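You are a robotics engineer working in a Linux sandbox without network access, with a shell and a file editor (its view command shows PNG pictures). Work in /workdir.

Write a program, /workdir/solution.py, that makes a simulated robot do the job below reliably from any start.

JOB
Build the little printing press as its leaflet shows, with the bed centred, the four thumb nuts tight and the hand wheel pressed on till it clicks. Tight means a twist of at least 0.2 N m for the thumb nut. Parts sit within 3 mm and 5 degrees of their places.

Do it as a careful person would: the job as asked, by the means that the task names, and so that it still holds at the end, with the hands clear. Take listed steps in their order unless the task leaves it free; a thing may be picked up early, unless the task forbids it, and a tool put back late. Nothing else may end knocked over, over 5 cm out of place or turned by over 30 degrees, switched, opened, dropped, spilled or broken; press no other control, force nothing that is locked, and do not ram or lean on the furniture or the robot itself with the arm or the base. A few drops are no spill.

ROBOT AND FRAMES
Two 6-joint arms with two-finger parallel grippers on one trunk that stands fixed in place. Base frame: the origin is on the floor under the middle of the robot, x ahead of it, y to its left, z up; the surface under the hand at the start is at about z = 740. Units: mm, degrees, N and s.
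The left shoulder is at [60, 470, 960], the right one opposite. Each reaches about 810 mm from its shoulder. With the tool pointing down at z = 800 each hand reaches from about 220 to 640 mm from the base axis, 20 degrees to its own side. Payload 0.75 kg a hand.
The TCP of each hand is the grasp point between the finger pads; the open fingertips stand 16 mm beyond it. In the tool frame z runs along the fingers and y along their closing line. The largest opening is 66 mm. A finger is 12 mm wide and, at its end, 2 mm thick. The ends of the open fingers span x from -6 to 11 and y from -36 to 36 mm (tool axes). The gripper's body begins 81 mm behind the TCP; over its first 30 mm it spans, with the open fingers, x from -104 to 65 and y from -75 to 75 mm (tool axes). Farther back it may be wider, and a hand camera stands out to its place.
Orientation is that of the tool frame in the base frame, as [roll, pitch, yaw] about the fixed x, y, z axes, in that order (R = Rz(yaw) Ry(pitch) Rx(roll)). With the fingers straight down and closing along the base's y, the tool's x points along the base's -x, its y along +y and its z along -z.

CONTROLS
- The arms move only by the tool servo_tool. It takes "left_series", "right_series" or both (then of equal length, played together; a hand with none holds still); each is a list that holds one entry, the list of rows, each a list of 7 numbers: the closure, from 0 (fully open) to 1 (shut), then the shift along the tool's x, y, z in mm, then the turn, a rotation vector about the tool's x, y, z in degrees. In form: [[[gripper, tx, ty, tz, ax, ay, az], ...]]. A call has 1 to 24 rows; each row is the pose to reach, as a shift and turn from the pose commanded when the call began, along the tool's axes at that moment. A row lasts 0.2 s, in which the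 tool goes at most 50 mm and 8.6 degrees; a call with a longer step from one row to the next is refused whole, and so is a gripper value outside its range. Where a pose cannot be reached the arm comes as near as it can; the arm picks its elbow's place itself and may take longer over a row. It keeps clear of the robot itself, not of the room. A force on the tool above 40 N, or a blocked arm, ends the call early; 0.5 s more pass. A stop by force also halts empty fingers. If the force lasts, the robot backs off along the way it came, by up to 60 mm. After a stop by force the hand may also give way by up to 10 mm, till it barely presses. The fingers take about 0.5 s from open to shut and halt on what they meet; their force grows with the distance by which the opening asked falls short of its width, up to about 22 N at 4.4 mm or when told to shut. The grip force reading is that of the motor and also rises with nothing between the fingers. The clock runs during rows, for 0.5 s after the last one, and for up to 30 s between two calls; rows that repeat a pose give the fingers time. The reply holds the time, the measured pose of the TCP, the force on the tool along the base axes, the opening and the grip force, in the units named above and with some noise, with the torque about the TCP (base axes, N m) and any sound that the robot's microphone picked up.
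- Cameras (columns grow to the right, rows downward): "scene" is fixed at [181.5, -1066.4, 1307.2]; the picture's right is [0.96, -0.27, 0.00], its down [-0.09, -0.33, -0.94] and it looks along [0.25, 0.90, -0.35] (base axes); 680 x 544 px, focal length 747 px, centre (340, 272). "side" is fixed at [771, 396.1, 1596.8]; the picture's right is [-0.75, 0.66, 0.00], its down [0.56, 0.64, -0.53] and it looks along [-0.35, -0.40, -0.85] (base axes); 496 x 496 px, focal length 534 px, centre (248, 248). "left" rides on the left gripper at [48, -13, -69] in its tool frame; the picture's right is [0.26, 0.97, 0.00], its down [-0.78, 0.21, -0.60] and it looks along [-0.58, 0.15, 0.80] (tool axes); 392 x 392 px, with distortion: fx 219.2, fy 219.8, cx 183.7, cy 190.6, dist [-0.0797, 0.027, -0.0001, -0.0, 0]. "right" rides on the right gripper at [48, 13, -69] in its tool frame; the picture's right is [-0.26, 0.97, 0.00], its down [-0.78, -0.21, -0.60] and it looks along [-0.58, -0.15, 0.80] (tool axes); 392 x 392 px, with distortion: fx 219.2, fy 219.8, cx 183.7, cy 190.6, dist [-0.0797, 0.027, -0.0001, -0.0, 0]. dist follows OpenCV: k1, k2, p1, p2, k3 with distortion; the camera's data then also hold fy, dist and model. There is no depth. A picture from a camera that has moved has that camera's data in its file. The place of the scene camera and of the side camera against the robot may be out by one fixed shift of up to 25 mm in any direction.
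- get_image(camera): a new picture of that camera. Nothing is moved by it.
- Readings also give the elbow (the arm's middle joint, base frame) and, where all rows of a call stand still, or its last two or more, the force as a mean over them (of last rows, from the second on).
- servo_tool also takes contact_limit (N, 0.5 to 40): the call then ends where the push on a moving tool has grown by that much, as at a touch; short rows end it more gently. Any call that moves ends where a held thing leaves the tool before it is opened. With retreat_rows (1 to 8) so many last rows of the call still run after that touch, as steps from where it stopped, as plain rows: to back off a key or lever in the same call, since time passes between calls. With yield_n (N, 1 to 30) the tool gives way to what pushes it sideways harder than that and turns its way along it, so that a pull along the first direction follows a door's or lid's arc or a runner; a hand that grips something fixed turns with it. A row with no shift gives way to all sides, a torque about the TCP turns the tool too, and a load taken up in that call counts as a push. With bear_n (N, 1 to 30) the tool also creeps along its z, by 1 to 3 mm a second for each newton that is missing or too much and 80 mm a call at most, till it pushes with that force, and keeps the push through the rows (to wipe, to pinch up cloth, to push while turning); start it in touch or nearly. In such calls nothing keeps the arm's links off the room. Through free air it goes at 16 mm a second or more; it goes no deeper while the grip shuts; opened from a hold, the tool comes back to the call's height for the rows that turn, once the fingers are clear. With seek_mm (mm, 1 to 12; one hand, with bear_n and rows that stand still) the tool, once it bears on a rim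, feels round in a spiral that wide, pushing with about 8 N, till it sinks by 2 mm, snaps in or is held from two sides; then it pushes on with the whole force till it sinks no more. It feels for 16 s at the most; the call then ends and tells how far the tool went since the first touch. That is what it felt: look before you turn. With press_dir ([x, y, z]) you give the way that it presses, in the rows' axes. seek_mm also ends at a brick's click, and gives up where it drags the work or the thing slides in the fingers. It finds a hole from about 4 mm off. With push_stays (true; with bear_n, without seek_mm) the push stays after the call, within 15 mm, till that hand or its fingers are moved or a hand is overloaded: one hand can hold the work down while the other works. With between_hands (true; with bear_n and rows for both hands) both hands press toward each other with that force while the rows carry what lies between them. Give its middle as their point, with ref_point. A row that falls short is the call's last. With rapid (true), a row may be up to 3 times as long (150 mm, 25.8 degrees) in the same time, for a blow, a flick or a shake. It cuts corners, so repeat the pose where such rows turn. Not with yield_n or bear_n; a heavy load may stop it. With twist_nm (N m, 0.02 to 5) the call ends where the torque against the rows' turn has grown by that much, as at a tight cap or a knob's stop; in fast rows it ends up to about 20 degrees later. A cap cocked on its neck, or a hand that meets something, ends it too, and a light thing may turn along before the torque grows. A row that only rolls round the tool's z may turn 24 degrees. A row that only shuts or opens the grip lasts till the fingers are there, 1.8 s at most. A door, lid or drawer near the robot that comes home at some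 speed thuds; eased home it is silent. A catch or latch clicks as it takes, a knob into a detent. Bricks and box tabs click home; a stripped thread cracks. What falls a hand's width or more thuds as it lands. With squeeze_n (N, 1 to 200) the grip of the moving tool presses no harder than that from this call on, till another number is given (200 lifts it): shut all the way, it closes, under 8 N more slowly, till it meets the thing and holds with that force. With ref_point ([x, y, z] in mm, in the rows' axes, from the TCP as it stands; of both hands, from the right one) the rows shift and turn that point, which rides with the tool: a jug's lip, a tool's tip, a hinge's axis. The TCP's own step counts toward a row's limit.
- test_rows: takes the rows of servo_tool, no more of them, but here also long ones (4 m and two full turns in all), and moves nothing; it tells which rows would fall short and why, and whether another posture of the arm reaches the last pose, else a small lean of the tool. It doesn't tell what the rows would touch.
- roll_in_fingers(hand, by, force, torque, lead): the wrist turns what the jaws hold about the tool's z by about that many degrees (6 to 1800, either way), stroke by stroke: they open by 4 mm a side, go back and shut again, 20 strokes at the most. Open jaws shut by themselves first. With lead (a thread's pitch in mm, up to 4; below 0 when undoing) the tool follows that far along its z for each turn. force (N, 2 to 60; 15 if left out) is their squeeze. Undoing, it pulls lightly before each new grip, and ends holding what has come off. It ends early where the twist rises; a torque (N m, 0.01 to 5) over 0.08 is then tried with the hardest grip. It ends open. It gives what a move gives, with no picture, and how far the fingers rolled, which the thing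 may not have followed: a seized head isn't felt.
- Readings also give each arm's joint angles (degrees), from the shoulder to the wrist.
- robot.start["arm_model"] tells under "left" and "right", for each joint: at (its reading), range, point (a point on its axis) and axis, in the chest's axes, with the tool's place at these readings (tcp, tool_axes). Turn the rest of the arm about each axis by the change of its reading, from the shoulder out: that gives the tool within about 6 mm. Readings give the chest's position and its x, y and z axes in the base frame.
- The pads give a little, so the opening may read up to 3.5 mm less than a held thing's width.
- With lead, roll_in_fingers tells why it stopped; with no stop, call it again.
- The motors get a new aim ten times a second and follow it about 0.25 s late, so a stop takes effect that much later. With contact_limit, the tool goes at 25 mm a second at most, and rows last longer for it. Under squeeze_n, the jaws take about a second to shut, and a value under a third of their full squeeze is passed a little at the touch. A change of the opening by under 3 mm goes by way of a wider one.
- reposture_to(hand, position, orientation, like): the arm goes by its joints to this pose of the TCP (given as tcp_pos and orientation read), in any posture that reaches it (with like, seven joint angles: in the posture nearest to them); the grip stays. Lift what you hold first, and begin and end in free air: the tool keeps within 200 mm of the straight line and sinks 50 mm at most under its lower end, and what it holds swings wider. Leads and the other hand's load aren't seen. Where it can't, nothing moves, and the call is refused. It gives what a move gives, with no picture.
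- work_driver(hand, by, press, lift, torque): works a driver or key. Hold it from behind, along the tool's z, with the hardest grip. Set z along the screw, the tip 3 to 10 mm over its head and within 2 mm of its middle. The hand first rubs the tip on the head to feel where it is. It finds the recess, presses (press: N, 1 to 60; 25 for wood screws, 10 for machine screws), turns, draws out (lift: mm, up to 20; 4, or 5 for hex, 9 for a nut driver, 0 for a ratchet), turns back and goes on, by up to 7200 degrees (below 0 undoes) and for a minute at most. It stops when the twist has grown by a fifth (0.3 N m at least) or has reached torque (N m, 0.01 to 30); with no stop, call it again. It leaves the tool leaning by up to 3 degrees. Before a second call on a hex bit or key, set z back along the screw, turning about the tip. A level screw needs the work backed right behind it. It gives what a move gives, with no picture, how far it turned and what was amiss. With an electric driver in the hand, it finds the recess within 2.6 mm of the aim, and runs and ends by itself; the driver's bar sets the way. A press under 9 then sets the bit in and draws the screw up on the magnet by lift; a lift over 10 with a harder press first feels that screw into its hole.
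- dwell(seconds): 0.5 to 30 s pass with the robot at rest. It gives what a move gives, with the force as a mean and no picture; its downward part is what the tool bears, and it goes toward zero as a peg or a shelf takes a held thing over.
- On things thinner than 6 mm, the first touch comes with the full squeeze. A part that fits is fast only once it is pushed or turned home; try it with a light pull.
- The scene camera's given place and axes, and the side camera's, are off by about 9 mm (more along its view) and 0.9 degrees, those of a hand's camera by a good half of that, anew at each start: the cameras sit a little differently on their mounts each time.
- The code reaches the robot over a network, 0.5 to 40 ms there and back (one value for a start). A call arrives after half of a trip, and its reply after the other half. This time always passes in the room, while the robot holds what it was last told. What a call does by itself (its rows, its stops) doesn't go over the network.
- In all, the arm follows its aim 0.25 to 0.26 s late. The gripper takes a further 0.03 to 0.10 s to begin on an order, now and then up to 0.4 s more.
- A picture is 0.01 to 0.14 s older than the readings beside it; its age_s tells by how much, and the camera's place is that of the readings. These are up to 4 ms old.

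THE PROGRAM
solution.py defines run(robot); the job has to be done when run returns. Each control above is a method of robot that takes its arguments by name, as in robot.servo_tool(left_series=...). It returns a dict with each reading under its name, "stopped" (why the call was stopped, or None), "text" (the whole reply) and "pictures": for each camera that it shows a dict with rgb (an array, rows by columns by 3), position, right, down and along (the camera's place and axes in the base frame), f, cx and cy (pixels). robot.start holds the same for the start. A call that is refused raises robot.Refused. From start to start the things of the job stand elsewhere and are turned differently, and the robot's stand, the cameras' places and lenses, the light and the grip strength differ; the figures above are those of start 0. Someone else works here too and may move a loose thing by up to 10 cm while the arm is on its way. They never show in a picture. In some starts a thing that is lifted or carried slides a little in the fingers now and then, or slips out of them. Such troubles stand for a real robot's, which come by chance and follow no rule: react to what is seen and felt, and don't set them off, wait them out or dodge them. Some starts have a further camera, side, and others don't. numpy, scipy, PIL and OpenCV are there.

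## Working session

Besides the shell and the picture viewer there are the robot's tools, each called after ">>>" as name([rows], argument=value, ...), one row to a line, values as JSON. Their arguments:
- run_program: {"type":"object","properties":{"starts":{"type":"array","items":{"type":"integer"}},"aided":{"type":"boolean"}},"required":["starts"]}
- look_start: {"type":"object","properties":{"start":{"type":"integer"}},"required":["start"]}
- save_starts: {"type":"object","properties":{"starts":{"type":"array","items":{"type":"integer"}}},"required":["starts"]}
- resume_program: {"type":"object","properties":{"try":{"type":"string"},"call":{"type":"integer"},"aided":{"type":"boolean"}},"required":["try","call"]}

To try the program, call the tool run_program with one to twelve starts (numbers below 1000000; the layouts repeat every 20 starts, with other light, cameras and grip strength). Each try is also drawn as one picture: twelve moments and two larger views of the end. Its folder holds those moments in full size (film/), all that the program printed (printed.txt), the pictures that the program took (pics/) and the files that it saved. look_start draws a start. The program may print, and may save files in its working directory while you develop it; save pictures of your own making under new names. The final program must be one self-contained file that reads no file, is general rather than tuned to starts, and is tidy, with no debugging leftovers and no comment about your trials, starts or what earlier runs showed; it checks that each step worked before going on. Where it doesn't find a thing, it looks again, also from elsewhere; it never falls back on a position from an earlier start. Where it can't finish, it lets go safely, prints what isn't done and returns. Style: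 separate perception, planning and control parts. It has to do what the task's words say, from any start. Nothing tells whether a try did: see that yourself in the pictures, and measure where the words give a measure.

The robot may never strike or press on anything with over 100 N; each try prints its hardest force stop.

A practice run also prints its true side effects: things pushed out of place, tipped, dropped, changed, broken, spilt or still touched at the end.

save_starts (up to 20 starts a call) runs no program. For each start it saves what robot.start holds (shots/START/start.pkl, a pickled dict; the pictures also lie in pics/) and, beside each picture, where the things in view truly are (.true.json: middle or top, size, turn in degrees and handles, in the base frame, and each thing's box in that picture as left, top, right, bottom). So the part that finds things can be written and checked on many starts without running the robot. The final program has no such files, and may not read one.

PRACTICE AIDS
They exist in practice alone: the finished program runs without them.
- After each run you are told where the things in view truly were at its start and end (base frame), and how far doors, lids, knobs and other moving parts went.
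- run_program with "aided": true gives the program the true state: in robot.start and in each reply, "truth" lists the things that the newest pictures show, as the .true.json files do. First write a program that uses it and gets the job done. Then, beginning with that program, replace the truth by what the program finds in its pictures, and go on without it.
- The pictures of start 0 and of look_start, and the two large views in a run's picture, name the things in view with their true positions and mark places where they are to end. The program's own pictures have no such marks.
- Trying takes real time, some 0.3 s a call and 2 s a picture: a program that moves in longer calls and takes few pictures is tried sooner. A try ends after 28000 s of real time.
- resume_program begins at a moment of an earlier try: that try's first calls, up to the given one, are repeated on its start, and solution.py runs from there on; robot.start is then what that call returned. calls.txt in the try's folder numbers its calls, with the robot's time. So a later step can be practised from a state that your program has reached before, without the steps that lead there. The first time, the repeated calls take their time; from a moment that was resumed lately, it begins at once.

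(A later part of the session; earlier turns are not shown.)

```bash
cd /workdir && ls && wc -l src/*.py
```

```text
__pycache__
back.py
boxcal.py
bundle.py
dv.py
ed.py
errm.py
ex_lib.py
fing.pkl
fing.py
fit0.py
fit1.py
fj.py
fj2.py
fj3.py
g0.py
lag.py
lag2.py
leaf.py
lib.py
lk.py
mk.sh
mock.py
mont.py
moves.pkl
p1.py
pics
plot.py
runs
shots
show.py
solution.py
src
src_v1
start0
stats.py
stiff.py
t1.py
t_settle.py
t_survey.py
tb.py
tc.py
te.py
tf.py
tj.py
tp.py
tri.py
tv.py
v
wheel.py
z.py
z2.py
   424 src/a_core.py
   559 src/b_vision.py
   234 src/c_plan.py
   181 src/d_arm.py
   359 src/e_hand.py
   281 src/f_job.py
    66 src/y_rec.py
  2104 total
```

```bash
cd /workdir && cat src/a_core.py
```

```text
"""Builds the little printing press with two arms and their hand cameras.

The file has four parts: geometry and the kit's drawings, perception (a filter that fits the drawings to
the pictures and calibrates the arms as it goes), planning (reach, clearance, free places) and control
(moves, grasps and the leaflet's steps). Lengths are in mm, angles in degrees, poses are 4 x 4 matrices.
"""
import collections
import functools
import itertools

import cv2
import numpy as np
from scipy.spatial import ConvexHull
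from scipy.spatial.transform import Rotation

HANDS = ("left", "right")
TABLE = 740.0
RAD = np.pi / 180
AXES = np.eye(3)
X, Y, Z = AXES


class Trouble(Exception):
    """A step did not work out."""


class Missing(Trouble):
    """A part is nowhere to be seen."""


# ======================================================================================================
# Geometry
# ======================================================================================================

def rot(vector):
    return cv2.Rodrigues(np.asarray(vector, float) * RAD)[0]


def rotvec(matrix):
    return Rotation.from_matrix(matrix[:3, :3]).as_rotvec(degrees=True)


def pose(position=(0, 0, 0), axes=AXES):
    result = np.eye(4)
    result[:3, :3], result[:3, 3] = axes, position
    return result


def inverse(frame):
    return pose(-frame[:3, :3].T @ frame[:3, 3], frame[:3, :3].T)


def apply(frame, points):
    return np.asarray(points, float) @ frame[:3, :3].T + frame[:3, 3]


def nudged(frame, step):
    """The frame shifted and turned by a six-vector along its own axes."""
    return frame @ pose(step[:3], rot(step[3:]))


def offset(start, end):
    """The six-vector that nudges start onto end."""
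    between = inverse(start) @ end
    return np.r_[between[:3, 3], rotvec(between)]


def shifted(frame, shift):
    return pose(frame[:3, 3] + shift, frame[:3, :3])


def carried(inner):
    """Maps a small nudge of a frame to the nudge of a frame that rides in it at the pose inner."""
    back = inner[:3, :3].T
    result = np.zeros((6, 6))
    result[:3, :3] = result[3:, 3:] = back
    result[:3, 3:] = back @ np.cross(AXES, inner[:3, 3]).T * RAD
    return result


def unit(vectors):
    return vectors / (np.linalg.norm(vectors, axis=-1, keepdims=True) + 1e-12)


def heading(vector):
    return np.degrees(np.arctan2(vector[1], vector[0]))


def wrapped(angle, period=360):
    return (angle + period / 2) % period - period / 2


def read_pose(reply, hand):
    axes = Rotation.from_euler("xyz", reply[hand + "_orientation"], degrees=True).as_matrix()
    return pose(reply[hand + "_tcp_pos"], axes)


def downward(yaw=0.0, pitch=0.0, roll=0.0):
    """Tool axes with the fingers down; pitch swings their tips forward, away from the camera."""
    return rot(Z * yaw) @ rot(X * roll) @ rot(Y * -pitch) @ np.diag([-1.0, 1, -1])


class Solid:
    """A convex body, kept as its corners and its face planes."""

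    def __init__(self, corners):
        self.corners = np.array(corners, float)
        self.planes = np.unique(ConvexHull(self.corners).equations.round(6), axis=0)

    def distance(self, points):
        return (points @ self.planes[:, :3].T + self.planes[:, 3]).max(-1)

    def blocks(self, eye, points, margin):
        """Whether the body, grown by margin, stands between the eye and each point."""
        height = self.planes[:, :3] @ eye + self.planes[:, 3] - margin
        slope = (points - eye) @ self.planes[:, :3].T
        slope[np.abs(slope) < 1e-9] = 1e-9
        reach = -height / slope
        return np.where(slope < 0, reach, 0).max(1).clip(0) < np.where(slope > 0, reach, 1).min(1).clip(None, 1)


class Body:
    """Several solids, for quick clearance checks."""

    def __init__(self, solids):
        self.corners, self.planes = np.vstack([s.corners for s in solids]), np.vstack([s.planes for s in solids])
        self.firsts = np.cumsum([0] + [len(solid.planes) for solid in solids[:-1]])

    def distance(self, points):
        return np.maximum.reduceat(self.planes[:, :3] @ points.T + self.planes[:, 3:], self.firsts).min()


def cuboid(low, high):
    return Solid(list(itertools.product(*zip(low, high))))


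PALE = ("white", "cream")       # colours that show on top faces only: in shade they look like the table


class Shape:
    """A drawing of a thing: its solids, its sharp edges and its round sides, sampled every few mm."""

    def __init__(self, colour, step=2.5):
        self.colour, self.step, self.solids = colour, step, []
        self.edges = np.zeros((0, 13))     # point, tangent, the two faces' normals, trust
        self.sides = np.zeros((0, 8))      # point on the axis, axis, radius, trust

    def line(self, start, end, face, other, trust=1.0):
        start, end = np.array(start, float), np.array(end, float)
        length = np.linalg.norm(end - start)
        along = (end - start) / length
        margin = min(1.5, length / 2)
        rows = [[*(start + s * along), *along, *face, *other, trust]
                for s in np.linspace(margin, length - margin, max(1, int(length / self.step)))]
        self.edges = np.vstack([self.edges, rows])

    def groove(self, level, half_width, radius):
        """A half-round groove along x in the top or bottom face."""
        normal, angles = np.sign(level) * Z, np.linspace(0, np.pi, 10)[:, None]
        for side in (-1, 1):
            self.line((-half_width, side * radius, level), (half_width, side * radius, level), normal, normal, 0.8)
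            arc = (side * half_width, 0, level) + radius * (np.cos(angles) * Y - np.sin(angles) * normal)
            for start, end in zip(arc[:-1], arc[1:]):
                self.line(start, end, side * X, side * X)

    def box(self, low, high, without=None):
        middle, half, first = np.add(low, high) / 2, np.subtract(high, low) / 2, len(self.edges)
        for i, a, b in itertools.product(range(3), (-1, 1), (-1, 1)):
            along, face, other = AXES[i], a * AXES[i - 1], b * AXES[i - 2]
            centre = middle + (face + other) * half
            self.line(centre - along * half, centre + along * half, face, other)
        if without:
            self.edges = self.edges[[i < first or not without(*e[:3]) for i, e in enumerate(self.edges)]]
        self.solids.append(cuboid(low, high))
        return self

    def ring(self, centre, axis, radius, face, rim, trust=1.0):
        """A circle on a face: the rim of a cylinder, or the mouth of a hole."""
        count = max(14, int(8 * radius / self.step))
        spokes = self.spokes(axis, count)
        normal = np.tile(face * AXES[axis], (count, 1))
        self.edges = np.vstack([self.edges, np.c_[centre + radius * spokes, np.cross(AXES[axis], spokes), normal,
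                                                  spokes if rim else normal, np.full(count, trust)]])
        return self

    def cylinder(self, centre, axis, radius, low, high, trust=1.0, rims=(1, 1)):
        centre, along = np.array(centre, float), AXES[axis]
        for share, level, face in zip(rims, (low, high), (-1, 1)):
            if share:
                self.ring(centre + level * along, axis, radius, face, True, trust * share)
        levels = np.linspace(low + 1.5, high - 1.5, max(1, int((high - low) / self.step)))
        self.sides = np.vstack([self.sides, [[*(centre + s * along), *along, radius, trust] for s in levels]])
        self.solids.append(Solid([centre + s * along + radius * u for s in (low, high) for u in self.spokes(axis, 16)]))
        return self

    @staticmethod
    def spokes(axis, count):
        angles = np.linspace(0, 2 * np.pi, count, endpoint=False)[:, None]
        return np.cos(angles) * AXES[axis - 2] + np.sin(angles) * AXES[axis - 1]

    def body(self):
        return Body(self.solids)

    def skeleton(self):
        """Points spread over the surface, for clearance checks."""
        rounds = [self.sides[::2, :3] + self.sides[::2, 6:7] * np.cross(self.sides[::2, 3:6], s * u)
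                  for u in AXES for s in (-1, 1)]
        return np.vstack([self.edges[::2, :3], *(solid.corners for solid in self.solids), *rounds])

    def outline(self, frame, up):
        """Rows of point, tangent, outward direction, trust and whether the colour may end there. The shape's frame
        and the way up are given in the axes of the camera that sees it."""
        e, eye, up = self.edges, inverse(frame)[:3, 3], up @ frame[:3, :3]
        view = unit(eye - e[:, :3])
        first, second = (e[:, 6:9] * view).sum(1), (e[:, 9:12] * view).sum(1)
        silhouette = np.minimum(first, second) < 0.025
        brim = (np.abs((e[:, 6:9] - e[:, 9:12]) @ up) > 0.9) & (self.colour in PALE)
        outward = e[:, 6:9] + e[:, 9:12]
        trust = e[:, 12] * np.where(outward @ up < -0.9, 0.4, 1)
        outward -= np.outer(outward @ up * (brim & ~silhouette), up)
        rows = [np.c_[e[:, :6], outward, trust, silhouette | brim][np.maximum(first, second) > 0.025]]
        centre, axis, radius = self.sides[:, :3], self.sides[:, 3:6], self.sides[:, 6:7]
        view = eye - centre
        view -= axis * (view * axis).sum(1, keepdims=True)
        lean = np.minimum(radius / (np.linalg.norm(view, axis=1, keepdims=True) + 1e-9), 0.99)
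        for sign in (-1, 1):
            normal = lean * unit(view) + sign * np.sqrt(1 - lean ** 2) * np.cross(axis, unit(view))
            rows.append(np.c_[centre + radius * normal, axis, normal, self.sides[:, 7], np.ones(len(centre))])
        return np.vstack(rows)


# ======================================================================================================
# The kit, as drawn in its leaflet, and the gripper
# ======================================================================================================

PLATE, THREAD_END, STUD_TOP, STUD_X, STUD_Y, REST_Y = 15.0, 105.0, 122.0, 60.0, 28.0, 58.0
STUDS = [(sx * STUD_X, sy * STUD_Y) for sx in (-1, 1) for sy in (-1, 1)]
AXLE_END, AXLE_COLLAR, HUB_FACE = 112.0, 98.0, 12.0


def draw_block(colour, height, grooves):
    top = height / 2
    shape = Shape(colour).box((-9.9, -39.9, -top), (9.9, 39.9, top), lambda x, y, z: abs(y) < 7.5 and np.sign(z) in grooves)
    for y, face in itertools.product((-STUD_Y, STUD_Y), (-1, 1)):
        shape.ring((0, y, face * top), 2, 4.4, face, False, 1.5 if colour == "black" else 2.5)
    for face in grooves:
        shape.groove(face * top, 9.9, 5.6)
    return shape


def draw_rest():
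    shape = Shape("grey").box((-9.9, -35.9, -23), (9.9, 35.9, 17), lambda x, y, z: z > 15 and abs(y) > 30)
    for side, (low, high) in ((-1, (-35.9, -32)), (1, (32, 35.9))):
        shape.box((-9.9, low, 17), (9.9, high, 23), lambda x, y, z: z < 17.1).ring((0, side * 20, -23), 2, 3.3, -1, False)
    return shape


def draw_nut():
    shape = Shape("yellow").cylinder((0, 0, 0), 2, 13.25, -6.1, 6.1)
    return shape.ring((0, 0, 6.5), 2, 3.9, 1, False).ring((0, 0, -6.5), 2, 3.9, -1, False)


def draw_base():
    shape = Shape("green", 4).box((-80, -80, 3), (80, 80, PLATE - 1.6))
    for x, y in STUDS:
        shape.cylinder((x, y, 0), 2, 3.95, PLATE, STUD_TOP - 1, 0.3, (0, 0))
    return shape


def draw_roller(colour, trust, long_end):
    shape = Shape(colour).cylinder((0, 0, 0), 1, 15.9, -29.8, 29.8, trust)
    shape.cylinder((0, 0, 0), 1, 9, -46.3, 46.3, 0.2).cylinder((0, 0, 0), 1, 5, -70.5, 70.5, 0.15, (1, not long_end))
    if long_end:
        shape.cylinder((0, 0, 0), 1, 6, 73, AXLE_COLLAR, 0.15)
        shape.cylinder((0, 0, 0), 1, 4.5, AXLE_COLLAR, AXLE_END - 0.5, 0.15, (0, 1))
    return shape


def draw_wheel():
    shape = Shape("yellow").cylinder((0, 0, 0), 1, 27.1, -6, 6, 0.5)
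    return shape.cylinder((0, 0, 0), 1, 10, -HUB_FACE, -6, 1, (1, 0)).ring((0, -HUB_FACE, 0), 1, 4.5, -1, False)


# Every loose part has its origin in its middle, z up and y along its length or axle.
SHAPES = {
    "base": draw_base(),
    "saddle": draw_block("black", 24, (1,)),
    "spacer": draw_block("white", 45, (-1, 1)),
    "clamp": draw_block("red", 22, (-1,)),
    "rest": draw_rest(),
    "bed": Shape("cream", 3).box((-29, -80, -5.6), (29, 80, 5.6)),
    "nut": draw_nut(),
    "black roller": draw_roller("black", 1, False),
    "silver roller": draw_roller("steel", 0.5, True),
    "wheel": draw_wheel(),
}
COUNTS = {"base": 1, "saddle": 2, "spacer": 2, "clamp": 2, "rest": 2, "bed": 1, "nut": 4,
          "black roller": 1, "silver roller": 1, "wheel": 1}
STANDING = {"base": 0, "saddle": 12, "spacer": 22.5, "clamp": 11, "rest": 23, "bed": 5.6, "nut": 7,
            "black roller": 21.3, "silver roller": 21.3, "wheel": 33}
ROUND = ("black roller", "silver roller", "wheel")      # these start on stands
BLOCKS = ("saddle", "spacer", "clamp", "rest")

# The ways in which a part can lie on the table, as turns from upright; half a turn about z covers all of each.
ON_END, TURNED = X * 90, Z * 180
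LIES = {kind: [] for kind in SHAPES} | dict.fromkeys(BLOCKS, [Y * 90, Y * -90, Y * 180, ON_END, -ON_END])
LIES |= {"spacer": [Y * 90, ON_END], "nut": [ON_END], "wheel": [TURNED, ON_END, -ON_END], "silver roller": [TURNED]}
LIES = {kind: [AXES] + [rot(turn) for turn in turns] for kind, turns in LIES.items()}


def resting_height(kind, axes):
    """The height of a part's middle when it lies on the table with these axes."""
    if axes[2, 2] > 0.9 and kind not in ROUND:
        return STANDING[kind]
    return 0.1 - (SHAPES[kind].body.corners @ axes[2]).min()


TIP = np.array([3.0, 0.0, 16.0])        # middle of the fingertips' ends, in the tool frame
OPENING = 66.0


@functools.lru_cache(64)
def finger_solids(width):
    blade = [(x, y, z) for z, xs, ys in ((16, (-1.9, 8), (0, 1.8)), (-25, (-16.7, 16.2), (4.1, 19.7)),
                                         (-48, (-25, 21), (6.4, 25))) for x in xs for y in ys]
    knuckle = [(x, y, z) for z, xs in ((-40, (-23, 19)), (-52, (-28, 29)), (-64, (-28, 29)), (-85, (-24, 26)))
               for x in xs for y in (6, 25)]
    return [Solid((np.array(piece) + width / 2 * Y) * (1, side, 1)) for piece in (blade, knuckle) for side in (-1, 1)]


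def finger_outline(width):
    """Points on the fingers' silhouettes, their tangents, and directions that lead off the finger."""
    lines = (((7.97, 1.74, 16), (16.2, 19.7, -25), (1, 0, 0), np.linspace(0.08, 0.95, 14)),
             ((7.97, 0, 16), (-1.9, 0, 16), (0, -1, 1), np.linspace(0.25, 0.75, 5)),
             ((-1.9, 0, 16), (-23.84, 6.09, -45), (-0.2, -1, 0), np.linspace(0.08, 0.95, 20)))
    rows = np.array([[*(np.add(a, s * np.subtract(b, a)) + width / 2 * Y), *unit(np.subtract(b, a)), *out, 1, 1]
                     for a, b, out, shares in lines for s in shares])
    return np.vstack([rows, rows * np.r_[np.tile((1, -1, 1), 3), 1, 1]])


class Linkage:
    """An arm's kinematics, with the errors by which the true arm differs from its readings."""

    JOINTS = [0, 1, 3, 4, 5, 6]
    OFFSETS, SAG, SHOULDER, LENGTHS, PLAY, MOUNT = (slice(0, 6), slice(6, 9), slice(9, 15), slice(15, 17),
                                                    slice(17, 23), slice(23, 29))
    SPREAD = np.array([0.7, 0.7, 0.7, 1.5, 2.5, 2.5, 0.3, 0.3, 0.3, 3, 3, 3, 0.2, 0.2, 0, 1, 1,
                       0.04, 0.04, 0.05, 0.08, 0.08, 0.08, 5, 5, 5, 0.35, 0.35, 0.35])
    SIZE = len(SPREAD)

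    def __init__(self, start, hand):
        model = start["arm_model"][hand]
        chest = pose(start["chest position"], np.array(start["chest axes"]).T)
        self.home = np.array(model["at"])[self.JOINTS]
        self.limits = np.array(model["range"])[self.JOINTS]
        self.points = apply(chest, np.array(model["point"])[self.JOINTS])
        self.axes = unit(np.array(model["axis"])[self.JOINTS]) @ chest[:3, :3].T
        self.tool = chest @ pose(model["tcp"], Rotation.from_matrix(np.array(model["tool_axes"]).T).as_matrix())
        self.shoulder = self.points[1]
        self.wrist = apply(inverse(self.tool), self.points[4])
        self.hand, self.errors = hand, np.zeros(self.SIZE)
        self.read(start)

    def read(self, reply):
        """Takes the joint angles, refined by the tool's finer reading, and the opening from a reply."""
        rough = np.array(reply[self.hand + "_joint angles"])[self.JOINTS]
        fine = self.solve(read_pose(reply, self.hand), rough, true=False)
        self.angles, self.width = rough if fine is None else fine, reply[self.hand + "_gripper_width"]

    def links(self, angles, errors=None):
        """The tool's pose, and the joints' points and axes."""
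        frame, points, axes = np.eye(4), [], []
        if errors is not None:
            frame = nudged(pose(self.shoulder), errors[self.SHOULDER]) @ pose(-self.shoulder)
        for i, (point, axis, turn) in enumerate(zip(self.points, self.axes, angles - self.home)):
            if errors is not None and i in (2, 3):
                frame = frame @ pose(unit(point - self.points[i - 1]) * errors[self.LENGTHS][i - 2])
            points.append(frame[:3, :3] @ point + frame[:3, 3])
            axes.append(frame[:3, :3] @ axis)
            turned = rot(axis * turn)
            frame = frame @ pose(point - turned @ point, turned)
        return frame @ self.tool, np.array(points), np.array(axes)

    def true_tool(self, angles, errors=None):
        errors = self.errors if errors is None else errors
        tool, points, axes = self.links(angles)
        bent = angles + errors[self.OFFSETS] + errors[self.PLAY]
        for sag, joint, arm, usual in zip(errors[self.SAG], (1, 2, 4), (500, 350, 200), (1, 1, 0)):
            lever = (points[4] + tool[:3, 3]) / 2 - points[joint]
            bent[joint] += sag * (2 * (lever[0] * axes[joint, 1] - lever[1] * axes[joint, 0]) / arm - 2 * usual)
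        return self.links(bent, errors)[0]

    def jacobian(self, angles):
        """The tool's shift and turn, in base axes, for a degree of each joint."""
        tool, points, axes = self.links(angles)
        return np.vstack([np.cross(axes, tool[:3, 3] - points).T * RAD, axes.T])

    def solve(self, target, angles, true=True):
        """The joint readings near the given ones that bring the tool to the target, or None."""
        angles = np.array(angles, float)
        for _ in range(30):
            tool = self.true_tool(angles) if true else self.links(angles)[0]
            miss = np.r_[target[:3, 3] - tool[:3, 3], rotvec(target[:3, :3] @ tool[:3, :3].T)]
            if np.abs(miss).max() < 0.003:
                return angles
            step = np.linalg.lstsq(self.jacobian(angles), miss, rcond=1e-6)[0]
            angles += step * min(1, 25 / np.abs(step).max())
            angles[2] = max(angles[2], 14)
        return None

    def stretch(self, tool):
        """How far the wrist is from the shoulder with the tool at this pose."""
        return np.linalg.norm(apply(tool, self.wrist) - self.shoulder)

    def sensitivity(self, angles):
        """The nudge of the true tool for a unit of each error."""
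        tool = self.true_tool(angles)
        result = np.zeros((6, self.SIZE))
        for i in range(self.PLAY.start):
            result[:, i] = offset(tool, self.true_tool(angles, self.errors + 0.01 * np.eye(self.SIZE)[i])) / 0.01
        result[:, self.PLAY] = result[:, self.OFFSETS]
        return result
```

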